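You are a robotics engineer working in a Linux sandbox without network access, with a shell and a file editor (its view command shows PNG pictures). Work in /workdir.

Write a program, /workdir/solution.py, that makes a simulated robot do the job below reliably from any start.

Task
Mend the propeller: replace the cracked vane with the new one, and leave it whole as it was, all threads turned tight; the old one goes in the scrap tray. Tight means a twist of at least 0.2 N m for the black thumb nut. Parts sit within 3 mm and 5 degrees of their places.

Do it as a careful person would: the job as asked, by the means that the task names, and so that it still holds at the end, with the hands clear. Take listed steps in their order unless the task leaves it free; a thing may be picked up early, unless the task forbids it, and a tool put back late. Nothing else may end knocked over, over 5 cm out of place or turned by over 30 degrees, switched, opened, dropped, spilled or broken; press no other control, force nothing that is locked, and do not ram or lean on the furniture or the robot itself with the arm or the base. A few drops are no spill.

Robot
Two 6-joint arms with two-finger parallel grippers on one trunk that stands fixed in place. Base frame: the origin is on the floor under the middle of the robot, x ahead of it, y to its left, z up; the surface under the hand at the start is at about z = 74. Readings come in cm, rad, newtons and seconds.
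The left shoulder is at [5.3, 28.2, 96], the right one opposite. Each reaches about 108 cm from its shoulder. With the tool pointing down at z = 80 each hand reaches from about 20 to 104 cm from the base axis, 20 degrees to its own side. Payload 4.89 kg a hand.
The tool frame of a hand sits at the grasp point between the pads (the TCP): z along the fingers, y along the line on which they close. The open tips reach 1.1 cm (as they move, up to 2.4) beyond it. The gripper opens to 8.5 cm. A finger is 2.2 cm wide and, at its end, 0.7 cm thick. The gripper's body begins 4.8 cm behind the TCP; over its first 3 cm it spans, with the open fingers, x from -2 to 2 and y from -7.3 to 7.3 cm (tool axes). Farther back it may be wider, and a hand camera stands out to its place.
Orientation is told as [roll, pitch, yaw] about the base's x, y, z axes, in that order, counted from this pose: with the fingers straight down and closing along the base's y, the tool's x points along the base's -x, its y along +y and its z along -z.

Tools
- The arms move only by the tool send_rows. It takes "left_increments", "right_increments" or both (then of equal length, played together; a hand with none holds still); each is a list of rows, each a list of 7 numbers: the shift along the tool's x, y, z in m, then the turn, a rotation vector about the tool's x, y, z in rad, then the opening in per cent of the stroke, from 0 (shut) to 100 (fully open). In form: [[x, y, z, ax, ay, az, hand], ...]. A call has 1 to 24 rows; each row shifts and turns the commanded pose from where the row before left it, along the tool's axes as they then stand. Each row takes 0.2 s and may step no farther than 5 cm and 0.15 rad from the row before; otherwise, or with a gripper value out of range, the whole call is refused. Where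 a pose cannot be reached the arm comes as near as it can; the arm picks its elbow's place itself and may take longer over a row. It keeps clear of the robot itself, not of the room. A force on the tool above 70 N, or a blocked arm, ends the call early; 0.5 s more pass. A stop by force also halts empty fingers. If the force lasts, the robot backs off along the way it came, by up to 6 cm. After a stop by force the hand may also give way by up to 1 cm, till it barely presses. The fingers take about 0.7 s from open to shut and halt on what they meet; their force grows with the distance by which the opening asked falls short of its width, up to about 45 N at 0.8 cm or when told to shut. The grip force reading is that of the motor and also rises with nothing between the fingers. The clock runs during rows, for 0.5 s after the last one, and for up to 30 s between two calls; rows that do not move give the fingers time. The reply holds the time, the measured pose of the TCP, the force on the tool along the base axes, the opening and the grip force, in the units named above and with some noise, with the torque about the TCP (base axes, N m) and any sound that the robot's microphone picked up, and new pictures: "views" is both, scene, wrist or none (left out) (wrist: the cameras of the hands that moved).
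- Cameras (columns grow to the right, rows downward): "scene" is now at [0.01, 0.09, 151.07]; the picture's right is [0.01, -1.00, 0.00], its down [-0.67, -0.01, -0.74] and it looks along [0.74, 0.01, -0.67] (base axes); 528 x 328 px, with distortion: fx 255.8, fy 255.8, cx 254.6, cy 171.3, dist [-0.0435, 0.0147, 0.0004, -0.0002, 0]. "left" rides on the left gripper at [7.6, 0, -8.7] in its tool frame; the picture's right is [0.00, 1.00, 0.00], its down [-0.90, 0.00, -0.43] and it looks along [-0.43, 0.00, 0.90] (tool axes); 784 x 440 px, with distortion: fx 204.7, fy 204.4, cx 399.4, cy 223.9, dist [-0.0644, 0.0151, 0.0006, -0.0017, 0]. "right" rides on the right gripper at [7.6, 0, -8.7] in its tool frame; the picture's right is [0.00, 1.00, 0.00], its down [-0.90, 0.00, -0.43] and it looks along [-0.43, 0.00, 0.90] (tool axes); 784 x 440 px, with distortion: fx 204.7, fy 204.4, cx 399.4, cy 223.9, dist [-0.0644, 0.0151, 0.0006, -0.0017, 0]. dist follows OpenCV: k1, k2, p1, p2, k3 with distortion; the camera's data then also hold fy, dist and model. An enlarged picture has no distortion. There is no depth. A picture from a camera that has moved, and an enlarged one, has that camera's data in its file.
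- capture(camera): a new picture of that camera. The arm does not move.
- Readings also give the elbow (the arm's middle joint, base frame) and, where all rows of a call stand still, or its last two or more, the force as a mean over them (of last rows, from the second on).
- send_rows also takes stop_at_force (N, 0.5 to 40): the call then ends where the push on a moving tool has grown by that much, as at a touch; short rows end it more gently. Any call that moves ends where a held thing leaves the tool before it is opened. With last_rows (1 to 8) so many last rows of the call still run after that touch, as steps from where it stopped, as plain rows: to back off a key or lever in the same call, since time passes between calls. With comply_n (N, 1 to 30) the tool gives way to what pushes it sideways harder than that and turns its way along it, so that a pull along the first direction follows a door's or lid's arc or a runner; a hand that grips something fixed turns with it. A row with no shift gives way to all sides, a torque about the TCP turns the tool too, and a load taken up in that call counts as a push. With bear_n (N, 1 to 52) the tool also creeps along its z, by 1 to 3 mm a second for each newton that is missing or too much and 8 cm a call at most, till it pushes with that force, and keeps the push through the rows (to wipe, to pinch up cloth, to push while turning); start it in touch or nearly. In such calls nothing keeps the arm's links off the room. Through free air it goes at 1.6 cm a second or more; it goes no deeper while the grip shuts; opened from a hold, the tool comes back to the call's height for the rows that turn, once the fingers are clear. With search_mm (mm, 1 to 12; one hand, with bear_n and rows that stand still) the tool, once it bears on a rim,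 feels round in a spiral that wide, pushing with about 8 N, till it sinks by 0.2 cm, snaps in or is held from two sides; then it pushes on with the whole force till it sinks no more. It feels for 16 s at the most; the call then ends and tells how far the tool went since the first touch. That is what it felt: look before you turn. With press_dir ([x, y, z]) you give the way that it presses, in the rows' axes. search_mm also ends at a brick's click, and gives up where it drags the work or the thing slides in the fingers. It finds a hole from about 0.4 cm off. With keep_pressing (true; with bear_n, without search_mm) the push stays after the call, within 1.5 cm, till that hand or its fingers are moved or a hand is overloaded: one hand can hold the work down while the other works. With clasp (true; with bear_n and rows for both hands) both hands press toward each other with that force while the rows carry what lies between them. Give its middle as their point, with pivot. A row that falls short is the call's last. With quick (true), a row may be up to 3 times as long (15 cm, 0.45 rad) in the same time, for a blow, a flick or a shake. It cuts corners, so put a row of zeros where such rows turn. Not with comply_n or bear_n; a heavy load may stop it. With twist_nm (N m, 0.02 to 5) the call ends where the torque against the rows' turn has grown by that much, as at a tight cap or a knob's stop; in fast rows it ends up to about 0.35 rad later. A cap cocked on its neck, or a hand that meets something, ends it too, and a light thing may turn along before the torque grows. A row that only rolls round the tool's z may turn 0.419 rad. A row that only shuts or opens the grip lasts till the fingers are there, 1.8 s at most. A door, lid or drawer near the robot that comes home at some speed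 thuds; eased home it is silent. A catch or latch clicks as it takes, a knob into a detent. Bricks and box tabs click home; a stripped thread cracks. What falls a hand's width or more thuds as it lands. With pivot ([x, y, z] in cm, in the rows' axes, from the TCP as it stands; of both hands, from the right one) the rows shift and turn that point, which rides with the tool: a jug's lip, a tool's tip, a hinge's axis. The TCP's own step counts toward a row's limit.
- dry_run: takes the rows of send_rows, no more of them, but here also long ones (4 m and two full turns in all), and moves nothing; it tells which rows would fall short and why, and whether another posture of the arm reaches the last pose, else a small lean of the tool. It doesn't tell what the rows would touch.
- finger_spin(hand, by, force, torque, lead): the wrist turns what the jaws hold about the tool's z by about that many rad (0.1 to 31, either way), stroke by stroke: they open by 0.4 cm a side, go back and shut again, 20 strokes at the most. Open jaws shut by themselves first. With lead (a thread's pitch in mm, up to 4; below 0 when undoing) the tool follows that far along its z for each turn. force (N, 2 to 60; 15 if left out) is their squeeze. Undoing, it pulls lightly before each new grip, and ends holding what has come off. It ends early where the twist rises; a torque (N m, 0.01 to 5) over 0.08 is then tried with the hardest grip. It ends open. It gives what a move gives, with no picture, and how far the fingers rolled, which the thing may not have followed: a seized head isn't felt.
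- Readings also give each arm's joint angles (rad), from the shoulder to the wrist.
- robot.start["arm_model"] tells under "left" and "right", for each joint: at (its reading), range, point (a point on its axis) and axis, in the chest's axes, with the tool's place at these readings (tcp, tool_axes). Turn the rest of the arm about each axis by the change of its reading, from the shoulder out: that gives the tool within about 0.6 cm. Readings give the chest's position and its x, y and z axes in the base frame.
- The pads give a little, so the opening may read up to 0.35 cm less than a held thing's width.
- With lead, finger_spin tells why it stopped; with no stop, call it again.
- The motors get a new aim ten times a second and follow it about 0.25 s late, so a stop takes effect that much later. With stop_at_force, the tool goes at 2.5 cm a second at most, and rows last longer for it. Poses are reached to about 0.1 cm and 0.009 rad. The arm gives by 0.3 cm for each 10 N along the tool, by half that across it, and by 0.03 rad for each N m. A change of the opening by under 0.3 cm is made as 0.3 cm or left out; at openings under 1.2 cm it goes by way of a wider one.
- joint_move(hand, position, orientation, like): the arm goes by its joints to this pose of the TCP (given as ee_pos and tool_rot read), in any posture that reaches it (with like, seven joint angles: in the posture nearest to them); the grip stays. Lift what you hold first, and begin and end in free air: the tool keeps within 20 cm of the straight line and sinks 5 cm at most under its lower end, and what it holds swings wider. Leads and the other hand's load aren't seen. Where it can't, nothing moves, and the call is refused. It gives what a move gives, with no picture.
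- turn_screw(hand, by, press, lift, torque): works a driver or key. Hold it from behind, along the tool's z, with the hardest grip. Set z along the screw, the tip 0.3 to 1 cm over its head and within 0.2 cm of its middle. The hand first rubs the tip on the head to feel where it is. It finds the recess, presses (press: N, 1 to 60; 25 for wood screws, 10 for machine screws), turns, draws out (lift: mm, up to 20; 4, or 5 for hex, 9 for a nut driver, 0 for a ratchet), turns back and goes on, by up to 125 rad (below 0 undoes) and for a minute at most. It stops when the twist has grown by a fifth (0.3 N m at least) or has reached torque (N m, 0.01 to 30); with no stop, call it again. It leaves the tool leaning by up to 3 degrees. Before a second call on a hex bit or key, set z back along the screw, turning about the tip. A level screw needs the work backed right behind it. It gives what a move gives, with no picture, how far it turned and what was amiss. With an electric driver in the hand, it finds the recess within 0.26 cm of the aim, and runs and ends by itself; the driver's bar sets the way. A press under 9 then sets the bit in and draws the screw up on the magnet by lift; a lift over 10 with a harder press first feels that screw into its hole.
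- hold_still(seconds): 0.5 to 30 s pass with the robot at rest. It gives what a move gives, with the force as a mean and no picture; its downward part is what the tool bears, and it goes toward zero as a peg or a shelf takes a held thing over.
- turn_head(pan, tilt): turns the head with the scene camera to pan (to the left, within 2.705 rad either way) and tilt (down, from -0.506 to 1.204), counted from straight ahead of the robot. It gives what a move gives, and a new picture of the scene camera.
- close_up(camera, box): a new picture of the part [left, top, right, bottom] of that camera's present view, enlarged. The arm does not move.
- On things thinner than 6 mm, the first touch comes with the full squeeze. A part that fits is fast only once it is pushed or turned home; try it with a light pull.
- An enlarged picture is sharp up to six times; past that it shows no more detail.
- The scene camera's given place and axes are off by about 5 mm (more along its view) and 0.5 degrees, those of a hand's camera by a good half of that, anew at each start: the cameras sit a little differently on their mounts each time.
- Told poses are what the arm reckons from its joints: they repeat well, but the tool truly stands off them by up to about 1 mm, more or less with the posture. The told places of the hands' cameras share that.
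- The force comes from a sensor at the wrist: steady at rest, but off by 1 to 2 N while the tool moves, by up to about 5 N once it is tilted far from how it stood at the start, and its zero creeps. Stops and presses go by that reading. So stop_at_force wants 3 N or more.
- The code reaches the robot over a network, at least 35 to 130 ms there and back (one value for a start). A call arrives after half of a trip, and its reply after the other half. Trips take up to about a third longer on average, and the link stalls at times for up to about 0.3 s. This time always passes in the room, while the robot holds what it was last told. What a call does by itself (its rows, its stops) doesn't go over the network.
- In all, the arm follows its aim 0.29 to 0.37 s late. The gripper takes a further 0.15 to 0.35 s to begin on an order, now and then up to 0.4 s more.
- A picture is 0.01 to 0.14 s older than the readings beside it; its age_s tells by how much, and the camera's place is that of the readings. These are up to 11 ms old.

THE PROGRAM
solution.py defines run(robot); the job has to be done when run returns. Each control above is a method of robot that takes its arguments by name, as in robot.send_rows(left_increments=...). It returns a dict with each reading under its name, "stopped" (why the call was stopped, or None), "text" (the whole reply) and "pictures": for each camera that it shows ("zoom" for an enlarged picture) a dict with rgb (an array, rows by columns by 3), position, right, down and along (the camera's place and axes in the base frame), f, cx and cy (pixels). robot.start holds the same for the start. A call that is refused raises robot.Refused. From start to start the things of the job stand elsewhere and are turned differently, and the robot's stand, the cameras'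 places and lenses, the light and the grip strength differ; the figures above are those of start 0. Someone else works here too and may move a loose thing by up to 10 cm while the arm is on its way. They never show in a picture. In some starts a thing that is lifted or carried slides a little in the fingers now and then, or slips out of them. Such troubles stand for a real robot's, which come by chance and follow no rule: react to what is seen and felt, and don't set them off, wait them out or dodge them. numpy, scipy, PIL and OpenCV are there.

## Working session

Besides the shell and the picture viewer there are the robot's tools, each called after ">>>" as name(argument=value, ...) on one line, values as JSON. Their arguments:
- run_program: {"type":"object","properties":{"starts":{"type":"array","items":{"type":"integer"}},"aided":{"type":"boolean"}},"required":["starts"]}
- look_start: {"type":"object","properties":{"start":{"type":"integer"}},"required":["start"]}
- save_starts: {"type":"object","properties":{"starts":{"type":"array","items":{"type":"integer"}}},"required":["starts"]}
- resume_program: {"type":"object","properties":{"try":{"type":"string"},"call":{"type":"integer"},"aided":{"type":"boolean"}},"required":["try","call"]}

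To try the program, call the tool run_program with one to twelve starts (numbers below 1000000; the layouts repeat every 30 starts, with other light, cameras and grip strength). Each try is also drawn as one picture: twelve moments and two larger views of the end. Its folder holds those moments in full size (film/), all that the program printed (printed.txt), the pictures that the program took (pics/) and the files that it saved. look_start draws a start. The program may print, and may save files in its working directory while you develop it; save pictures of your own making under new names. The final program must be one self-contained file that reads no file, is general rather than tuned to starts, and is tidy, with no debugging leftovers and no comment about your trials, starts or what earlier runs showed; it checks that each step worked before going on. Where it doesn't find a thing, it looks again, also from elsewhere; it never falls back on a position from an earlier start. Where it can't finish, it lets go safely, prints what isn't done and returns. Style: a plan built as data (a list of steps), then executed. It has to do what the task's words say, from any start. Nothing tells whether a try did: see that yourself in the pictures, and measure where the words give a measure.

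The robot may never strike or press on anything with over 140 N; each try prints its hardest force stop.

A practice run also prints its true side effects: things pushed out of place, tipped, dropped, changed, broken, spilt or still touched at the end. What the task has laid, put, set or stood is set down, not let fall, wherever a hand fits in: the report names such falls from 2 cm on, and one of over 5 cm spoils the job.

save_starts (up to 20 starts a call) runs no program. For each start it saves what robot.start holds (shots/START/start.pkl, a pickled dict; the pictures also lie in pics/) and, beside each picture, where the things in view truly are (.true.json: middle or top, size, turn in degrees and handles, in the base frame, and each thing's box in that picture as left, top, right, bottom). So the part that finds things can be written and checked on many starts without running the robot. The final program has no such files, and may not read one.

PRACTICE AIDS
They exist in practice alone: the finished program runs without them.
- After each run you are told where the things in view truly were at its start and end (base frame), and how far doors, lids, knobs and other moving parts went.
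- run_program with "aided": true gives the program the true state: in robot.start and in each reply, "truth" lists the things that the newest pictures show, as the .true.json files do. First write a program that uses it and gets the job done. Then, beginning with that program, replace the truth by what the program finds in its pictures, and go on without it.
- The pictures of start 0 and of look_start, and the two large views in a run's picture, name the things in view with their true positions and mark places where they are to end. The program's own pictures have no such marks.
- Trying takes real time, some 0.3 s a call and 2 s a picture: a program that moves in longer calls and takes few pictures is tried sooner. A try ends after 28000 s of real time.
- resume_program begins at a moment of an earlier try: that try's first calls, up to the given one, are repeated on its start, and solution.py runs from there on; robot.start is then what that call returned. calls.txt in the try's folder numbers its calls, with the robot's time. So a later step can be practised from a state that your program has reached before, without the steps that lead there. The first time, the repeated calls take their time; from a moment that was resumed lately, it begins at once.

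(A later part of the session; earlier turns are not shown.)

>>> run_program(starts=[0,1,4])

```text
start 0: the program ran to its end; ended at 80 s after 60 calls; force stops 0; side effects: none; picture: runs/012_start0/film.png
truly, at the start (base frame, cm): propeller hub middle [85.8, -5.6, 76.3], turned -124.0 degrees; vane middle [80.8, -12.9, 75.5], turned -124.0 degrees; vane middle [89.6, -13.5, 75.5], turned -64.0 degrees; vane middle [94.5, -6.2, 75.5], turned -4.0 degrees; vane middle [90.7, 1.7, 75.5], turned 56.0 degrees; vane middle [81.9, 2.3, 75.5], turned 116.0 degrees; vane middle [81.3, -35.5, 75.4], turned 0.0 degrees; clamp plate middle [85.8, -5.6, 77.2], turned -124.0 degrees; black thumb nut middle [85.5, -9.4, 78.0], turned -124.0 degrees; black thumb nut middle [89.2, -3.9, 78.0], turned -124.0 degrees; black thumb nut middle [82.6, -3.4, 78.0], turned -124.0 degrees; cracked vane middle [77.0, -4.9, 75.5], turned 176.0 degrees; scrap tray top [84.4, 40.5, 74.4], turned -113.0 degrees; scrap tray middle [84.4, 40.5, 75.7], turned -113.0 degrees
truly, at the end (base frame, cm): propeller hub middle [85.8, -5.6, 76.3], turned -124.0 degrees; vane middle [80.8, -12.9, 75.5], turned -124.0 degrees; vane middle [89.6, -13.5, 75.5], turned -64.0 degrees; vane middle [94.5, -6.2, 75.5], turned -4.0 degrees; vane middle [90.7, 1.7, 75.5], turned 56.0 degrees; vane middle [81.9, 2.3, 75.5], turned 116.0 degrees; vane middle [81.3, -35.5, 75.4], turned 0.0 degrees; clamp plate middle [85.8, -5.6, 77.2], turned -124.0 degrees; black thumb nut middle [85.5, -9.4, 78.0], turned -124.0 degrees; black thumb nut middle [89.2, -3.9, 78.0], turned -124.0 degrees; black thumb nut middle [82.6, -3.4, 78.0], turned -124.0 degrees; cracked vane middle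 [77.0, -4.9, 75.5], turned 176.0 degrees; scrap tray top [84.4, 40.5, 74.4], turned -113.0 degrees; scrap tray middle [84.4, 40.5, 75.7], turned -113.0 degrees; propeller leaflet middle [120.8, 8.8, 87.3], turned -105.0 degrees
.571, 0.276] 38.3
z cmd [-0.  -0.  -0.8] err [0.07 0.04 0.07] [0.0, -0.002, 0.0] [0.276, 1.037, 0.0, 0.745, 1.784, 1.571, 0.276] 39.4
z cmd [-0. -0. -1.] err [0.06 0.02 0.04] [0.0, -0.002, 0.0] [0.276, 1.038, 0.0, 0.749, 1.787, 1.571, 0.276] 40.4
z cmd [-0.  -0.  -1.2] err [0.04 0.02 0.02] [0.0, -0.002, 0.0] [0.276, 1.04, 0.0, 0.75, 1.791, 1.571, 0.276] 41.4
z cmd [-0.  -0.  -1.4] err [0.07 0.03 0.04] [0.0, -0.002, 0.0] [0.276, 1.04, 0.0, 0.754, 1.796, 1.571, 0.276] 42.4
z cmd [-0.  -0.  -1.6] err [0.07 0.01 0.02] [0.0, -0.002, 0.0] [0.276, 1.042, 0.0, 0.756, 1.799, 1.571, 0.276] 43.4
z cmd [-0.  -0.  -1.2] err [0.07 0.02 0.03] [0.0, -0.002, 0.0] [0.276, 1.04, 0.0, 0.75, 1.792, 1.571, 0.276] 44.4
z cmd [-0.  -0.  -0.8] err [0.06 0.01 0.03] [0.0, -0.002, 0.0] [0.276, 1.037, 0.0, 0.747, 1.784, 1.571, 0.276] 45.5
z cmd [-0.  -0.  -0.4] err [0.04 0.02 0.05] [0.0, -0.002, 0.0] [0.276, 1.033, 0.0, 0.742, 1.777, 1.571, 0.276] 46.5
z cmd [-0. -0.  0.] err [0.07 0.01 0.1 ] [0.0, -0.002, 0.0] [0.276, 1.03, 0.0, 0.737, 1.768, 1.571, 0.276] 47.5
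up cmd [-0. -0.  2.] err [ 0.05 -0.01  0.05] [0.0, -0.002, 0.0] [0.276, 1.018, 0.0, 0.71, 1.73, 1.571, 0.276] 49.1
down cmd [-0. -0.  0.] err [0.08 0.01 0.05] [0.0, 0.0, 0.0] [0.276, 1.031, 0.0, 0.735, 1.766, 1.571, 0.276] 50.7
up cmd [-0. -0.  2.] err [0.05 0.01 0.01] [0.0, -0.002, 0.0] [0.276, 1.018, 0.0, 0.71, 1.73, 1.571, 0.276] 52.3
down cmd [-0. -0.  0.] err [0.06 0.   0.03] [0.0, 0.0, 0.0] [0.276, 1.031, 0.0, 0.737, 1.768, 1.571, 0.276] 53.9
up cmd [-0. -0.  2.] err [0.05 0.   0.07] [0.0, -0.002, 0.0] [0.276, 1.018, 0.0, 0.71, 1.728, 1.571, 0.276] 55.5
down cmd [-0. -0.  0.] err [0.06 0.   0.07] [0.0, 0.0, 0.0] [0.276, 1.031, 0.0, 0.737, 1.768, 1.571, 0.276] 57.1
up cmd [-0. -0.  1.] err [0.05 0.02 0.03] [0.0, -0.002, 0.0] [0.276, 1.025, 0.0, 0.724, 1.749, 1.571, 0.276] 59.5
down cmd [-0. -0.  0.] err [0.04 0.   0.04] [0.0, -0.002, 0.0] [0.276, 1.03, 0.0, 0.738, 1.768, 1.571, 0.276] 62.0
up cmd [-0. -0.  1.] err [ 0.06  0.   -0.01] [0.0, -0.002, 0.0] [0.276, 1.025, 0.0, 0.726, 1.751, 1.571, 0.276] 64.4
down cmd [-0. -0.  0.] err [ 0.03 -0.01  0.04] [0.0, -0.002, 0.0] [0.276, 1.03, 0.0, 0.738, 1.77, 1.571, 0.276] 66.8
up cmd [-0. -0.  1.] err [ 0.06 -0.01  0.04] [0.0, -0.002, 0.0] [0.276, 1.023, 0.0, 0.726, 1.751, 1.571, 0.276] 69.2
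down cmd [-0. -0.  0.] err [ 0.03 -0.01  0.04] [0.0, -0.002, 0.0] [0.276, 1.03, 0.0, 0.74, 1.77, 1.571, 0.276] 71.6
hold [ 0.03 -0.01  0.05]
hold [ 0.03 -0.01  0.06]
hold [ 0.03 -0.02  0.06]

start 1: the program ran to its end; ended at 78 s after 60 calls; force stops 0; side effects: none; picture: runs/012_start1/film.png
truly, at the start (base frame, cm): propeller hub middle [83.2, -10.7, 76.3], turned -29.0 degrees; vane middle [90.9, -15.0, 75.5], turned -29.0 degrees; vane middle [90.8, -6.2, 75.5], turned 31.0 degrees; vane middle [83.1, -1.9, 75.5], turned 91.0 degrees; vane middle [75.5, -6.4, 75.5], turned 151.0 degrees; vane middle [75.6, -15.2, 75.5], turned -149.0 degrees; vane middle [86.3, -45.5, 75.4], turned 0.0 degrees; clamp plate middle [83.2, -10.8, 77.2], turned -29.0 degrees; black thumb nut middle [87.0, -10.7, 78.0], turned -29.0 degrees; black thumb nut middle [81.3, -7.5, 78.0], turned -29.0 degrees; black thumb nut middle [81.4, -14.1, 78.0], turned -29.0 degrees; cracked vane middle [83.3, -19.5, 75.5], turned -89.0 degrees; scrap tray top [80.1, 26.8, 74.4], turned -61.0 degrees; scrap tray middle [80.1, 26.8, 75.7], turned -61.0 degrees
truly, at the end (base frame, cm): propeller hub middle [83.2, -10.7, 76.3], turned -29.0 degrees; vane middle [90.9, -15.0, 75.5], turned -29.0 degrees; vane middle [90.8, -6.2, 75.5], turned 31.0 degrees; vane middle [83.1, -1.9, 75.5], turned 91.0 degrees; vane middle [75.5, -6.4, 75.5], turned 151.0 degrees; vane middle [75.6, -15.2, 75.5], turned -149.0 degrees; vane middle [86.3, -45.5, 75.4], turned 0.0 degrees; clamp plate middle [83.2, -10.8, 77.2], turned -29.0 degrees; black thumb nut middle [87.0, -10.7, 78.0], turned -29.0 degrees; black thumb nut middle [81.3, -7.5, 78.0], turned -29.0 degrees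; black thumb nut middle [81.4, -14.1, 78.0], turned -29.0 degrees; cracked vane middle [83.3, -19.5, 75.5], turned -89.0 degrees; scrap tray top [80.1, 26.8, 74.4], turned -61.0 degrees; scrap tray middle [80.1, 26.8, 75.7], turned -61.0 degrees; propeller leaflet middle [111.9, -14.8, 87.3], turned -98.0 degrees
.747, 1.78, 1.571, 0.278] 37.6
z cmd [-0.  -0.  -0.8] err [-0.03  0.06  0.03] [0.0, 0.0, 0.0] [0.276, 1.035, 0.0, 0.749, 1.782, 1.571, 0.278] 38.6
z cmd [-0. -0. -1.] err [-0.03  0.07  0.02] [0.0, 0.0, 0.0] [0.276, 1.037, 0.0, 0.75, 1.787, 1.571, 0.276] 39.6
z cmd [-0.  -0.  -1.2] err [-0.03  0.06  0.02] [0.0, 0.0, 0.0] [0.276, 1.038, 0.0, 0.754, 1.791, 1.571, 0.276] 40.6
z cmd [-0.  -0.  -1.4] err [-0.04  0.08  0.02] [0.0, 0.0, 0.0] [0.276, 1.04, 0.0, 0.756, 1.796, 1.571, 0.276] 41.6
z cmd [-0.  -0.  -1.6] err [-0.02  0.09 -0.01] [0.0, 0.0, 0.0] [0.276, 1.042, 0.0, 0.757, 1.799, 1.571, 0.278] 42.6
z cmd [-0.  -0.  -1.2] err [-0.03  0.06 -0.01] [0.0, 0.0, 0.0] [0.276, 1.038, 0.0, 0.754, 1.791, 1.571, 0.276] 43.6
z cmd [-0.  -0.  -0.8] err [-0.04  0.06  0.01] [0.0, 0.0, 0.0] [0.276, 1.035, 0.0, 0.75, 1.784, 1.571, 0.276] 44.5
z cmd [-0.  -0.  -0.4] err [-0.03  0.08  0.01] [0.0, 0.0, 0.0] [0.276, 1.031, 0.0, 0.745, 1.777, 1.571, 0.276] 45.5
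z cmd [-0. -0.  0.] err [-0.04  0.07  0.04] [0.0, 0.0, 0.0] [0.276, 1.03, 0.0, 0.74, 1.768, 1.571, 0.276] 46.5
up cmd [-0. -0.  2.] err [-0.04  0.07  0.01] [0.0, 0.0, 0.0] [0.276, 1.018, 0.0, 0.712, 1.728, 1.571, 0.278] 48.1
down cmd [-0. -0.  0.] err [-0.01  0.07 -0.03] [0.0, 0.0, 0.0] [0.276, 1.03, 0.0, 0.738, 1.768, 1.571, 0.278] 49.7
up cmd [-0. -0.  2.] err [ 0.    0.07 -0.01] [0.0, 0.0, 0.0] [0.276, 1.018, 0.0, 0.71, 1.728, 1.571, 0.278] 51.3
down cmd [-0. -0.  0.] err [0.03 0.09 0.02] [0.0, 0.002, 0.0] [0.276, 1.031, 0.0, 0.735, 1.766, 1.571, 0.278] 52.9
up cmd [-0. -0.  2.] err [0.03 0.09 0.06] [0.0, 0.0, 0.0] [0.276, 1.019, 0.0, 0.707, 1.726, 1.571, 0.276] 54.5
down cmd [-0. -0.  0.] err [0.04 0.09 0.03] [0.0, 0.002, 0.0] [0.276, 1.031, 0.0, 0.733, 1.765, 1.571, 0.276] 56.1
up cmd [-0. -0.  1.] err [ 0.05  0.08 -0.07] [0.0, 0.0, 0.0] [0.276, 1.026, 0.0, 0.723, 1.747, 1.571, 0.276] 58.5
down cmd [-0. -0.  0.] err [ 0.03  0.1  -0.03] [0.0, 0.0, 0.0] [0.276, 1.031, 0.0, 0.735, 1.766, 1.571, 0.276] 60.9
up cmd [-0. -0.  1.] err [ 0.04  0.09 -0.06] [0.0, 0.0, 0.0] [0.276, 1.026, 0.0, 0.723, 1.747, 1.571, 0.276] 63.4
down cmd [-0. -0.  0.] err [ 0.04  0.06 -0.01] [0.0, 0.0, 0.0] [0.276, 1.031, 0.0, 0.735, 1.766, 1.571, 0.276] 65.8
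up cmd [-0. -0.  1.] err [ 0.06  0.08 -0.01] [0.0, 0.0, 0.0] [0.276, 1.026, 0.0, 0.723, 1.747, 1.571, 0.276] 68.2
down cmd [-0. -0.  0.] err [0.02 0.08 0.04] [0.0, 0.0, 0.0] [0.276, 1.031, 0.0, 0.735, 1.765, 1.571, 0.276] 70.6
hold [0.02 0.08 0.06]
hold [0.02 0.08 0.06]
hold [0.02 0.08 0.06]

start 4: the program ran to its end; ended at 75 s after 60 calls; force stops 0; side effects: none; picture: runs/012_start4/film.png
truly, at the start (base frame, cm): propeller hub middle [79.8, -3.5, 76.3], turned -42.0 degrees; vane middle [86.4, -9.4, 75.5], turned -42.0 degrees; vane middle [88.2, -0.8, 75.5], turned 18.0 degrees; vane middle [81.6, 5.1, 75.5], turned 78.0 degrees; vane middle [73.3, 2.4, 75.5], turned 138.0 degrees; vane middle [71.5, -6.2, 75.5], turned -162.0 degrees; vane middle [81.3, -35.5, 75.4], turned 0.0 degrees; clamp plate middle [79.8, -3.5, 77.2], turned -42.0 degrees; black thumb nut middle [83.5, -4.3, 78.0], turned -42.0 degrees; black thumb nut middle [78.6, 0.1, 78.0], turned -42.0 degrees; black thumb nut middle [77.3, -6.3, 78.0], turned -42.0 degrees; cracked vane middle [78.0, -12.1, 75.5], turned -102.0 degrees; scrap tray top [80.1, 26.3, 74.4], turned -55.0 degrees; scrap tray middle [80.1, 26.3, 75.7], turned -55.0 degrees
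truly, at the end (base frame, cm): propeller hub middle [79.8, -3.5, 76.3], turned -42.0 degrees; vane middle [86.4, -9.4, 75.5], turned -42.0 degrees; vane middle [88.2, -0.8, 75.5], turned 18.0 degrees; vane middle [81.6, 5.1, 75.5], turned 78.0 degrees; vane middle [73.3, 2.4, 75.5], turned 138.0 degrees; vane middle [71.5, -6.2, 75.5], turned -162.0 degrees; vane middle [81.3, -35.5, 75.4], turned 0.0 degrees; clamp plate middle [79.8, -3.5, 77.2], turned -42.0 degrees; black thumb nut middle [83.5, -4.3, 78.0], turned -42.0 degrees; black thumb nut middle [78.6, 0.1, 78.0], turned -42.0 degrees; black thumb nut middle [77.3, -6.3, 78.0], turned -42.0 degrees; cracked vane middle [78.0, -12.1, 75.5], turned -102.0 degrees; scrap tray top [80.1, 26.3, 74.4], turned -55.0 degrees; propeller leaflet middle [111.4, -2.9, 87.3], turned -96.0 degrees; scrap tray middle [80.1, 26.3, 75.7], turned -55.0 degrees
  ] [0.0, 0.0, 0.0] [0.276, 1.037, 0.0, 0.745, 1.78, 1.571, 0.274] 36.2
z cmd [-0. -0. -1.] err [-0.02  0.07 -0.02] [0.0, 0.0, 0.0] [0.276, 1.038, 0.0, 0.747, 1.785, 1.571, 0.274] 37.1
z cmd [-0.  -0.  -1.2] err [-0.01  0.08  0.01] [0.0, 0.0, 0.0] [0.276, 1.038, 0.0, 0.75, 1.789, 1.571, 0.274] 38.0
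z cmd [-0.  -0.  -1.4] err [ 0.    0.08 -0.  ] [0.0, 0.0, 0.0] [0.276, 1.04, 0.0, 0.752, 1.792, 1.571, 0.274] 39.0
z cmd [-0.  -0.  -1.6] err [ 0.    0.04 -0.01] [0.0, 0.0, 0.0] [0.276, 1.042, 0.0, 0.754, 1.796, 1.571, 0.274] 39.9
z cmd [-0.  -0.  -1.2] err [ 0.    0.06 -0.01] [0.0, 0.0, 0.0] [0.276, 1.038, 0.0, 0.75, 1.789, 1.571, 0.274] 40.8
z cmd [-0.  -0.  -0.8] err [-0.01  0.05  0.  ] [0.0, 0.0, 0.0] [0.276, 1.037, 0.0, 0.745, 1.782, 1.571, 0.274] 41.8
z cmd [-0.  -0.  -0.4] err [ 0.    0.04 -0.  ] [0.0, 0.0, 0.0] [0.276, 1.033, 0.0, 0.742, 1.773, 1.571, 0.274] 42.7
z cmd [-0. -0.  0.] err [0.   0.06 0.02] [0.0, 0.0, 0.0] [0.276, 1.03, 0.0, 0.737, 1.766, 1.571, 0.274] 43.7
up cmd [-0. -0.  2.] err [-0.01  0.06  0.01] [0.0, 0.0, 0.0] [0.276, 1.018, 0.0, 0.707, 1.726, 1.571, 0.274] 45.2
down cmd [-0. -0.  0.] err [0.01 0.07 0.03] [0.0, 0.0, 0.0] [0.276, 1.031, 0.0, 0.733, 1.765, 1.571, 0.274] 46.8
up cmd [-0. -0.  2.] err [0.02 0.07 0.06] [0.0, 0.0, 0.0] [0.276, 1.018, 0.0, 0.705, 1.724, 1.571, 0.274] 48.3
down cmd [-0. -0.  0.] err [ 0.01  0.08 -0.03] [0.0, 0.0, 0.0] [0.276, 1.031, 0.0, 0.733, 1.765, 1.571, 0.274] 49.8
up cmd [-0. -0.  2.] err [ 0.    0.07 -0.  ] [0.0, 0.0, 0.0] [0.276, 1.018, 0.0, 0.709, 1.726, 1.571, 0.274] 51.4
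down cmd [-0. -0.  0.] err [ 0.02  0.04 -0.03] [0.0, 0.0, 0.0] [0.276, 1.031, 0.0, 0.733, 1.765, 1.571, 0.274] 52.9
up cmd [-0. -0.  1.] err [ 0.03  0.05 -0.02] [0.0, 0.0, 0.0] [0.276, 1.025, 0.0, 0.721, 1.745, 1.571, 0.274] 55.2
down cmd [-0. -0.  0.] err [ 0.    0.04 -0.03] [0.0, 0.0, 0.0] [0.276, 1.031, 0.0, 0.735, 1.766, 1.571, 0.274] 57.5
up cmd [-0. -0.  1.] err [ 0.    0.04 -0.05] [0.0, 0.0, 0.0] [0.276, 1.025, 0.0, 0.723, 1.747, 1.571, 0.274] 59.9
down cmd [-0. -0.  0.] err [0.   0.02 0.03] [0.0, 0.0, 0.0] [0.276, 1.03, 0.0, 0.735, 1.765, 1.571, 0.274] 62.2
up cmd [-0. -0.  1.] err [ 0.01  0.03 -0.04] [0.0, 0.0, 0.0] [0.276, 1.025, 0.0, 0.723, 1.747, 1.571, 0.274] 64.5
down cmd [-0. -0.  0.] err [0.   0.01 0.01] [0.0, 0.0, 0.0] [0.274, 1.03, 0.0, 0.737, 1.766, 1.571, 0.274] 66.8
hold [6.9388939e-18 1.0000000e-02 3.0000000e-02]
hold [6.9388939e-18 1.0000000e-02 3.0000000e-02]
hold [6.9388939e-18 1.0000000e-02 3.0000000e-02]
```

```bash
cd /workdir; ls -ld --time-style=full-iso runs/*/printed.txt | tail -3; for d in $(ls -d runs/*/ | tail -3 | head -2); do echo $d; cut -c1-160 $d/printed.txt; done
```

```text
-rw-r--r-- 1 agent agent  6446 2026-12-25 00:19:32.972214594 +0000 runs/012_start0/printed.txt
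-rw-r--r-- 1 agent agent  6364 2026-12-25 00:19:30.028214726 +0000 runs/012_start1/printed.txt
-rw-r--r-- 1 agent agent  6482 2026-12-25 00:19:28.160214810 +0000 runs/012_start4/printed.txt
runs/012_start0/
zero cmd [0. 0. 0.] err [0.   0.01 0.01] [0.0, -0.002, 0.0] [0.276, 1.028, 0.0, 0.74, 1.77, 1.571, 0.276] 4.9
zero cmd [0. 0. 0.] err [0.   0.01 0.01] [0.0, -0.002, 0.0] [0.276, 1.028, 0.0, 0.74, 1.77, 1.571, 0.276] 5.9
zero cmd [0. 0. 0.] err [0.   0.01 0.01] [0.0, -0.002, 0.0] [0.276, 1.028, 0.0, 0.74, 1.77, 1.571, 0.276] 6.9
x cmd [0.02 0.   0.  ] err [-0.02  0.01  0.01] [0.0, -0.002, 0.0] [0.276, 1.028, 0.0, 0.74, 1.77, 1.571, 0.276] 7.9
x cmd [0.04 0.   0.  ] err [0.04 0.   0.01] [0.0, -0.002, 0.0] [0.276, 1.031, 0.0, 0.737, 1.768, 1.571, 0.276] 8.9
x cmd [0.06 0.   0.  ] err [0.01 0.01 0.03] [0.0, -0.002, 0.0] [0.276, 1.031, 0.0, 0.737, 1.768, 1.571, 0.276] 9.9
x cmd [0.08 0.   0.  ] err [-0.01  0.01  0.02] [0.0, -0.002, 0.0] [0.276, 1.031, 0.0, 0.737, 1.768, 1.571, 0.276] 10.9
x cmd [0.1 0.  0. ] err [-0.03  0.01  0.02] [0.0, -0.002, 0.0] [0.276, 1.031, 0.0, 0.737, 1.768, 1.571, 0.276] 11.9
x cmd [0.12 0.   0.  ] err [0.06 0.01 0.05] [0.0, -0.002, 0.0] [0.276, 1.035, 0.0, 0.73, 1.765, 1.571, 0.276] 13.0
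x cmd [0.14 0.   0.  ] err [0.04 0.02 0.05] [0.0, -0.002, 0.0] [0.276, 1.035, 0.0, 0.73, 1.765, 1.571, 0.276] 14.0
x cmd [0.16 0.   0.  ] err [0.02 0.02 0.05] [0.0, -0.002, 0.0] [0.276, 1.035, 0.0, 0.73, 1.765, 1.571, 0.276] 15.0
-x cmd [0.14 0.   0.  ] err [0.04 0.02 0.05] [0.0, -0.002, 0.0] [0.276, 1.035, 0.0, 0.73, 1.765, 1.571, 0.276] 16.0
-x cmd [0.12 0.   0.  ] err [0.06 0.02 0.05] [0.0, -0.002, 0.0] [0.276, 1.035, 0.0, 0.73, 1.765, 1.571, 0.276] 17.0
-x cmd [0.1 0.  0. ] err [0.08 0.02 0.05] [0.0, -0.002, 0.0] [0.276, 1.035, 0.0, 0.73, 1.765, 1.571, 0.276] 18.1
-x cmd [0.08 0.   0.  ] err [-0.01  0.03  0.03] [0.0, -0.002, 0.0] [0.276, 1.031, 0.0, 0.737, 1.768, 1.571, 0.276] 19.1
-x cmd [0.06 0.   0.  ] err [0.01 0.03 0.04] [0.0, -0.002, 0.0] [0.276, 1.031, 0.0, 0.737, 1.768, 1.571, 0.276] 20.1
-x cmd [0.04 0.   0.  ] err [0.03 0.03 0.03] [0.0, -0.002, 0.0] [0.276, 1.031, 0.0, 0.737, 1.768, 1.571, 0.276] 21.1
-x cmd [0.02 0.   0.  ] err [0.05 0.03 0.03] [0.0, -0.002, 0.0] [0.276, 1.031, 0.0, 0.737, 1.768, 1.571, 0.276] 22.1
-x cmd [-0.  0.  0.] err [0.07 0.03 0.03] [0.0, -0.002, 0.0] [0.276, 1.031, 0.0, 0.737, 1.768, 1.571, 0.276] 23.1
y cmd [-0.    0.02  0.  ] err [0.07 0.01 0.04] [0.0, -0.002, 0.0] [0.276, 1.031, 0.0, 0.737, 1.768, 1.571, 0.276] 24.1
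y cmd [-0.    0.04  0.  ] err [ 0.07 -0.01  0.04] [0.0, -0.002, 0.0] [0.276, 1.031, 0.0, 0.737, 1.768, 1.571, 0.276] 25.1
y cmd [-0.    0.06  0.  ] err [0.07 0.06 0.07] [0.0, -0.002, 0.0] [0.276, 1.033, 0.0, 0.733, 1.766, 1.571, 0.278] 26.1
y cmd [-0.    0.08  0.  ] err [0.07 0.04 0.06] [0.0, -0.002, 0.0] [0.276, 1.033, 0.0, 0.733, 1.766, 1.571, 0.278] 27.1
y cmd [-0.   0.1  0. ] err [0.07 0.02 0.06] [0.0, -0.002, 0.0] [0.276, 1.033, 0.0, 0.733, 1.766, 1.571, 0.278] 28.2
y cmd [-0.    0.12  0.  ] err [ 0.07 -0.    0.06] [0.0, -0.002, 0.0] [0.276, 1.033, 0.0, 0.733, 1.766, 1.571, 0.278] 29.2
-y cmd [-0.   0.1  0. ] err [0.07 0.02 0.06] [0.0, -0.002, 0.0] [0.276, 1.033, 0.0, 0.733, 1.766, 1.571, 0.278] 30.2
-y cmd [-0.    0.08  0.  ] err [0.07 0.04 0.06] [0.0, -0.002, 0.0] [0.276, 1.033, 0.0, 0.733, 1.766, 1.571, 0.278] 31.2
-y cmd [-0.    0.06  0.  ] err [0.07 0.06 0.06] [0.0, -0.002, 0.0] [0.276, 1.033, 0.0, 0.733, 1.766, 1.571, 0.278] 32.2
-y cmd [-0.    0.04  0.  ] err [0.07 0.08 0.06] [0.0, -0.002, 0.0] [0.276, 1.033, 0.0, 0.733, 1.766, 1.571, 0.278] 33.2
-y cmd [-0.    0.02  0.  ] err [ 0.07 -0.01  0.05] [0.0, -0.002, 0.0] [0.276, 1.031, 0.0, 0.737, 1.768, 1.571, 0.276] 34.2
-y cmd [-0. -0.  0.] err [0.07 0.02 0.05] [0.0, -0.002, 0.0] [0.276, 1.031, 0.0, 0.737, 1.768, 1.571, 0.276] 35.2
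z cmd [-0.  -0.  -0.2] err [0.07 0.02 0.02] [0.0, -0.002, 0.0] [0.276, 1.033, 0.0, 0.738, 1.772, 1.571, 0.276] 36.3
z cmd [-0.  -0.  -0.4] err [0.05 0.03 0.03] [0.0, -0.002, 0.0] [0.276, 1.033, 0.0, 0.742, 1.777, 1.571, 0.276] 37.3
z cmd [-0.  -0.  -0.6] err [0.08 0.02 0.03] [0.0, -0.002, 0.0] [0.276, 1.035, 0.0, 0.744, 1.78, 1.571, 0.276] 38.3
z cmd [-0.  -0.  -0.8] err [0.07 0.04 0.07] [0.0, -0.002, 0.0] [0.276, 1.037, 0.0, 0.745, 1.784, 1.571, 0.276] 39.4
z cmd [-0. -0. -1.] err [0.06 0.02 0.04] [0.0, -0.002, 0.0] [0.276, 1.038, 0.0, 0.749, 1.787, 1.571, 0.276] 40.4
z cmd [-0.  -0.  -1.2] err [0.04 0.02 0.02] [0.0, -0.002, 0.0] [0.276, 1.04, 0.0, 0.75, 1.791, 1.571, 0.276] 41.4
z cmd [-0.  -0.  -1.4] err [0.07 0.03 0.04] [0.0, -0.002, 0.0] [0.276, 1.04, 0.0, 0.754, 1.796, 1.571, 0.276] 42.4
z cmd [-0.  -0.  -1.6] err [0.07 0.01 0.02] [0.0, -0.002, 0.0] [0.276, 1.042, 0.0, 0.756, 1.799, 1.571, 0.276] 43.4
z cmd [-0.  -0.  -1.2] err [0.07 0.02 0.03] [0.0, -0.002, 0.0] [0.276, 1.04, 0.0, 0.75, 1.792, 1.571, 0.276] 44.4
z cmd [-0.  -0.  -0.8] err [0.06 0.01 0.03] [0.0, -0.002, 0.0] [0.276, 1.037, 0.0, 0.747, 1.784, 1.571, 0.276] 45.5
z cmd [-0.  -0.  -0.4] err [0.04 0.02 0.05] [0.0, -0.002, 0.0] [0.276, 1.033, 0.0, 0.742, 1.777, 1.571, 0.276] 46.5
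z cmd [-0. -0.  0.] err [0.07 0.01 0.1 ] [0.0, -0.002, 0.0] [0.276, 1.03, 0.0, 0.737, 1.768, 1.571, 0.276] 47.5
up cmd [-0. -0.  2.] err [ 0.05 -0.01  0.05] [0.0, -0.002, 0.0] [0.276, 1.018, 0.0, 0.71, 1.73, 1.571, 0.276] 49.1
down cmd [-0. -0.  0.] err [0.08 0.01 0.05] [0.0, 0.0, 0.0] [0.276, 1.031, 0.0, 0.735, 1.766, 1.571, 0.276] 50.7
up cmd [-0. -0.  2.] err [0.05 0.01 0.01] [0.0, -0.002, 0.0] [0.276, 1.018, 0.0, 0.71, 1.73, 1.571, 0.276] 52.3
down cmd [-0. -0.  0.] err [0.06 0.   0.03] [0.0, 0.0, 0.0] [0.276, 1.031, 0.0, 0.737, 1.768, 1.571, 0.276] 53.9
up cmd [-0. -0.  2.] err [0.05 0.   0.07] [0.0, -0.002, 0.0] [0.276, 1.018, 0.0, 0.71, 1.728, 1.571, 0.276] 55.5
down cmd [-0. -0.  0.] err [0.06 0.   0.07] [0.0, 0.0, 0.0] [0.276, 1.031, 0.0, 0.737, 1.768, 1.571, 0.276] 57.1
up cmd [-0. -0.  1.] err [0.05 0.02 0.03] [0.0, -0.002, 0.0] [0.276, 1.025, 0.0, 0.724, 1.749, 1.571, 0.276] 59.5
down cmd [-0. -0.  0.] err [0.04 0.   0.04] [0.0, -0.002, 0.0] [0.276, 1.03, 0.0, 0.738, 1.768, 1.571, 0.276] 62.0
up cmd [-0. -0.  1.] err [ 0.06  0.   -0.01] [0.0, -0.002, 0.0] [0.276, 1.025, 0.0, 0.726, 1.751, 1.571, 0.276] 64.4
down cmd [-0. -0.  0.] err [ 0.03 -0.01  0.04] [0.0, -0.002, 0.0] [0.276, 1.03, 0.0, 0.738, 1.77, 1.571, 0.276] 66.8
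up cmd [-0. -0.  1.] err [ 0.06 -0.01  0.04] [0.0, -0.002, 0.0] [0.276, 1.023, 0.0, 0.726, 1.751, 1.571, 0.276] 69.2
down cmd [-0. -0.  0.] err [ 0.03 -0.01  0.04] [0.0, -0.002, 0.0] [0.276, 1.03, 0.0, 0.74, 1.77, 1.571, 0.276] 71.6
hold [ 0.03 -0.01  0.05]
hold [ 0.03 -0.01  0.06]
hold [ 0.03 -0.02  0.06]
runs/012_start1/
zero cmd [0. 0. 0.] err [-0.01  0.    0.  ] [0.0, 0.0, 0.0] [0.276, 1.03, 0.0, 0.74, 1.768, 1.571, 0.276] 4.6
zero cmd [0. 0. 0.] err [0. 0. 0.] [0.0, 0.0, 0.0] [0.276, 1.03, 0.0, 0.74, 1.768, 1.571, 0.276] 5.6
zero cmd [0. 0. 0.] err [0. 0. 0.] [0.0, 0.0, 0.0] [0.276, 1.03, 0.0, 0.74, 1.768, 1.571, 0.276] 6.6
x cmd [0.02 0.   0.  ] err [-0.02  0.    0.  ] [0.0, 0.0, 0.0] [0.276, 1.03, 0.0, 0.74, 1.768, 1.571, 0.276] 7.6
x cmd [0.04 0.   0.  ] err [-0.04  0.    0.  ] [0.0, 0.0, 0.0] [0.276, 1.03, 0.0, 0.74, 1.768, 1.571, 0.276] 8.6
x cmd [0.06 0.   0.  ] err [-0.07  0.    0.  ] [0.0, 0.0, 0.0] [0.276, 1.03, 0.0, 0.74, 1.768, 1.571, 0.276] 9.6
x cmd [0.08 0.   0.  ] err [-0.    0.08 -0.01] [0.0, 0.0, 0.0] [0.276, 1.033, 0.0, 0.733, 1.765, 1.571, 0.276] 10.6
x cmd [0.1 0.  0. ] err [-0.02  0.07  0.  ] [0.0, 0.0, 0.0] [0.276, 1.033, 0.0, 0.733, 1.765, 1.571, 0.276] 11.6
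x cmd [0.12 0.   0.  ] err [-0.04  0.07  0.  ] [0.0, 0.0, 0.0] [0.276, 1.033, 0.0, 0.733, 1.765, 1.571, 0.276] 12.6
x cmd [0.14 0.   0.  ] err [0.04 0.06 0.  ] [0.0, 0.0, 0.0] [0.276, 1.035, 0.0, 0.728, 1.763, 1.571, 0.276] 13.6
x cmd [0.16 0.   0.  ] err [0.02 0.06 0.01] [0.0, 0.0, 0.0] [0.276, 1.035, 0.0, 0.728, 1.763, 1.571, 0.276] 14.6
-x cmd [0.14 0.   0.  ] err [0.04 0.06 0.  ] [0.0, 0.0, 0.0] [0.276, 1.035, 0.0, 0.728, 1.763, 1.571, 0.276] 15.7
-x cmd [0.12 0.   0.  ] err [0.06 0.06 0.  ] [0.0, 0.0, 0.0] [0.276, 1.035, 0.0, 0.728, 1.763, 1.571, 0.276] 16.7
-x cmd [0.1 0.  0. ] err [-0.02  0.06  0.01] [0.0, 0.0, 0.0] [0.276, 1.033, 0.0, 0.733, 1.766, 1.571, 0.276] 17.6
-x cmd [0.08 0.   0.  ] err [-0.    0.06  0.01] [0.0, 0.0, 0.0] [0.276, 1.033, 0.0, 0.733, 1.765, 1.571, 0.276] 18.6
-x cmd [0.06 0.   0.  ] err [0.02 0.06 0.01] [0.0, 0.0, 0.0] [0.276, 1.033, 0.0, 0.733, 1.765, 1.571, 0.276] 19.6
-x cmd [0.04 0.   0.  ] err [0.04 0.06 0.01] [0.0, 0.0, 0.0] [0.276, 1.033, 0.0, 0.733, 1.765, 1.571, 0.276] 20.6
-x cmd [0.02 0.   0.  ] err [0.06 0.06 0.01] [0.0, 0.0, 0.0] [0.276, 1.033, 0.0, 0.733, 1.765, 1.571, 0.276] 21.6
-x cmd [-0.  0.  0.] err [-0.03  0.07  0.01] [0.0, 0.0, 0.0] [0.276, 1.03, 0.0, 0.74, 1.768, 1.571, 0.278] 22.6
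y cmd [-0.    0.02  0.  ] err [-0.03  0.05  0.01] [0.0, 0.0, 0.0] [0.276, 1.03, 0.0, 0.738, 1.768, 1.571, 0.278] 23.6
y cmd [-0.    0.04  0.  ] err [-0.03  0.03  0.01] [0.0, 0.0, 0.0] [0.276, 1.03, 0.0, 0.738, 1.768, 1.571, 0.278] 24.6
y cmd [-0.    0.06  0.  ] err [-0.03  0.01  0.01] [0.0, 0.0, 0.0] [0.276, 1.03, 0.0, 0.738, 1.768, 1.571, 0.278] 25.6
y cmd [-0.    0.08  0.  ] err [-0.01  0.11 -0.01] [0.0, 0.0, 0.0] [0.278, 1.031, 0.0, 0.735, 1.766, 1.571, 0.278] 26.6
y cmd [-0.   0.1  0. ] err [-0.01  0.08 -0.01] [0.0, 0.0, 0.0] [0.278, 1.031, 0.0, 0.737, 1.766, 1.571, 0.278] 27.6
y cmd [-0.    0.12  0.  ] err [-0.01  0.07 -0.01] [0.0, 0.0, 0.0] [0.278, 1.031, 0.0, 0.737, 1.766, 1.571, 0.278] 28.6
-y cmd [-0.   0.1  0. ] err [-0.01  0.09 -0.01] [0.0, 0.0, 0.0] [0.278, 1.031, 0.0, 0.737, 1.766, 1.571, 0.278] 29.6
-y cmd [-0.    0.08  0.  ] err [-0.01  0.11  0.  ] [0.0, 0.0, 0.0] [0.278, 1.031, 0.0, 0.737, 1.766, 1.571, 0.278] 30.6
-y cmd [-0.    0.06  0.  ] err [-0.01  0.13 -0.01] [0.0, 0.0, 0.0] [0.278, 1.031, 0.0, 0.737, 1.766, 1.571, 0.278] 31.6
-y cmd [-0.    0.04  0.  ] err [-0.01  0.04  0.  ] [0.0, 0.0, 0.0] [0.276, 1.03, 0.0, 0.74, 1.768, 1.571, 0.276] 32.6
-y cmd [-0.    0.02  0.  ] err [-0.02  0.07  0.  ] [0.0, 0.0, 0.0] [0.276, 1.03, 0.0, 0.74, 1.768, 1.571, 0.276] 33.6
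-y cmd [-0. -0.  0.] err [-0.02  0.09  0.  ] [0.0, 0.0, 0.0] [0.276, 1.03, 0.0, 0.74, 1.768, 1.571, 0.276] 34.6
z cmd [-0.  -0.  -0.2] err [-0.02  0.09 -0.02] [0.0, 0.0, 0.0] [0.276, 1.031, 0.0, 0.742, 1.772, 1.571, 0.278] 35.6
z cmd [-0.  -0.  -0.4] err [-0.04  0.07 -0.  ] [0.0, 0.0, 0.0] [0.276, 1.033, 0.0, 0.744, 1.777, 1.571, 0.278] 36.6
z cmd [-0.  -0.  -0.6] err [-0.01  0.07 -0.  ] [0.0, 0.0, 0.0] [0.276, 1.033, 0.0, 0.747, 1.78, 1.571, 0.278] 37.6
z cmd [-0.  -0.  -0.8] err [-0.03  0.06  0.03] [0.0, 0.0, 0.0] [0.276, 1.035, 0.0, 0.749, 1.782, 1.571, 0.278] 38.6
z cmd [-0. -0. -1.] err [-0.03  0.07  0.02] [0.0, 0.0, 0.0] [0.276, 1.037, 0.0, 0.75, 1.787, 1.571, 0.276] 39.6
z cmd [-0.  -0.  -1.2] err [-0.03  0.06  0.02] [0.0, 0.0, 0.0] [0.276, 1.038, 0.0, 0.754, 1.791, 1.571, 0.276] 40.6
z cmd [-0.  -0.  -1.4] err [-0.04  0.08  0.02] [0.0, 0.0, 0.0] [0.276, 1.04, 0.0, 0.756, 1.796, 1.571, 0.276] 41.6
z cmd [-0.  -0.  -1.6] err [-0.02  0.09 -0.01] [0.0, 0.0, 0.0] [0.276, 1.042, 0.0, 0.757, 1.799, 1.571, 0.278] 42.6
z cmd [-0.  -0.  -1.2] err [-0.03  0.06 -0.01] [0.0, 0.0, 0.0] [0.276, 1.038, 0.0, 0.754, 1.791, 1.571, 0.276] 43.6
z cmd [-0.  -0.  -0.8] err [-0.04  0.06  0.01] [0.0, 0.0, 0.0] [0.276, 1.035, 0.0, 0.75, 1.784, 1.571, 0.276] 44.5
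z cmd [-0.  -0.  -0.4] err [-0.03  0.08  0.01] [0.0, 0.0, 0.0] [0.276, 1.031, 0.0, 0.745, 1.777, 1.571, 0.276] 45.5
z cmd [-0. -0.  0.] err [-0.04  0.07  0.04] [0.0, 0.0, 0.0] [0.276, 1.03, 0.0, 0.74, 1.768, 1.571, 0.276] 46.5
up cmd [-0. -0.  2.] err [-0.04  0.07  0.01] [0.0, 0.0, 0.0] [0.276, 1.018, 0.0, 0.712, 1.728, 1.571, 0.278] 48.1
down cmd [-0. -0.  0.] err [-0.01  0.07 -0.03] [0.0, 0.0, 0.0] [0.276, 1.03, 0.0, 0.738, 1.768, 1.571, 0.278] 49.7
up cmd [-0. -0.  2.] err [ 0.    0.07 -0.01] [0.0, 0.0, 0.0] [0.276, 1.018, 0.0, 0.71, 1.728, 1.571, 0.278] 51.3
down cmd [-0. -0.  0.] err [0.03 0.09 0.02] [0.0, 0.002, 0.0] [0.276, 1.031, 0.0, 0.735, 1.766, 1.571, 0.278] 52.9
up cmd [-0. -0.  2.] err [0.03 0.09 0.06] [0.0, 0.0, 0.0] [0.276, 1.019, 0.0, 0.707, 1.726, 1.571, 0.276] 54.5
down cmd [-0. -0.  0.] err [0.04 0.09 0.03] [0.0, 0.002, 0.0] [0.276, 1.031, 0.0, 0.733, 1.765, 1.571, 0.276] 56.1
up cmd [-0. -0.  1.] err [ 0.05  0.08 -0.07] [0.0, 0.0, 0.0] [0.276, 1.026, 0.0, 0.723, 1.747, 1.571, 0.276] 58.5
down cmd [-0. -0.  0.] err [ 0.03  0.1  -0.03] [0.0, 0.0, 0.0] [0.276, 1.031, 0.0, 0.735, 1.766, 1.571, 0.276] 60.9
up cmd [-0. -0.  1.] err [ 0.04  0.09 -0.06] [0.0, 0.0, 0.0] [0.276, 1.026, 0.0, 0.723, 1.747, 1.571, 0.276] 63.4
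down cmd [-0. -0.  0.] err [ 0.04  0.06 -0.01] [0.0, 0.0, 0.0] [0.276, 1.031, 0.0, 0.735, 1.766, 1.571, 0.276] 65.8
up cmd [-0. -0.  1.] err [ 0.06  0.08 -0.01] [0.0, 0.0, 0.0] [0.276, 1.026, 0.0, 0.723, 1.747, 1.571, 0.276] 68.2
down cmd [-0. -0.  0.] err [0.02 0.08 0.04] [0.0, 0.0, 0.0] [0.276, 1.031, 0.0, 0.735, 1.765, 1.571, 0.276] 70.6
hold [0.02 0.08 0.06]
hold [0.02 0.08 0.06]
hold [0.02 0.08 0.06]
```

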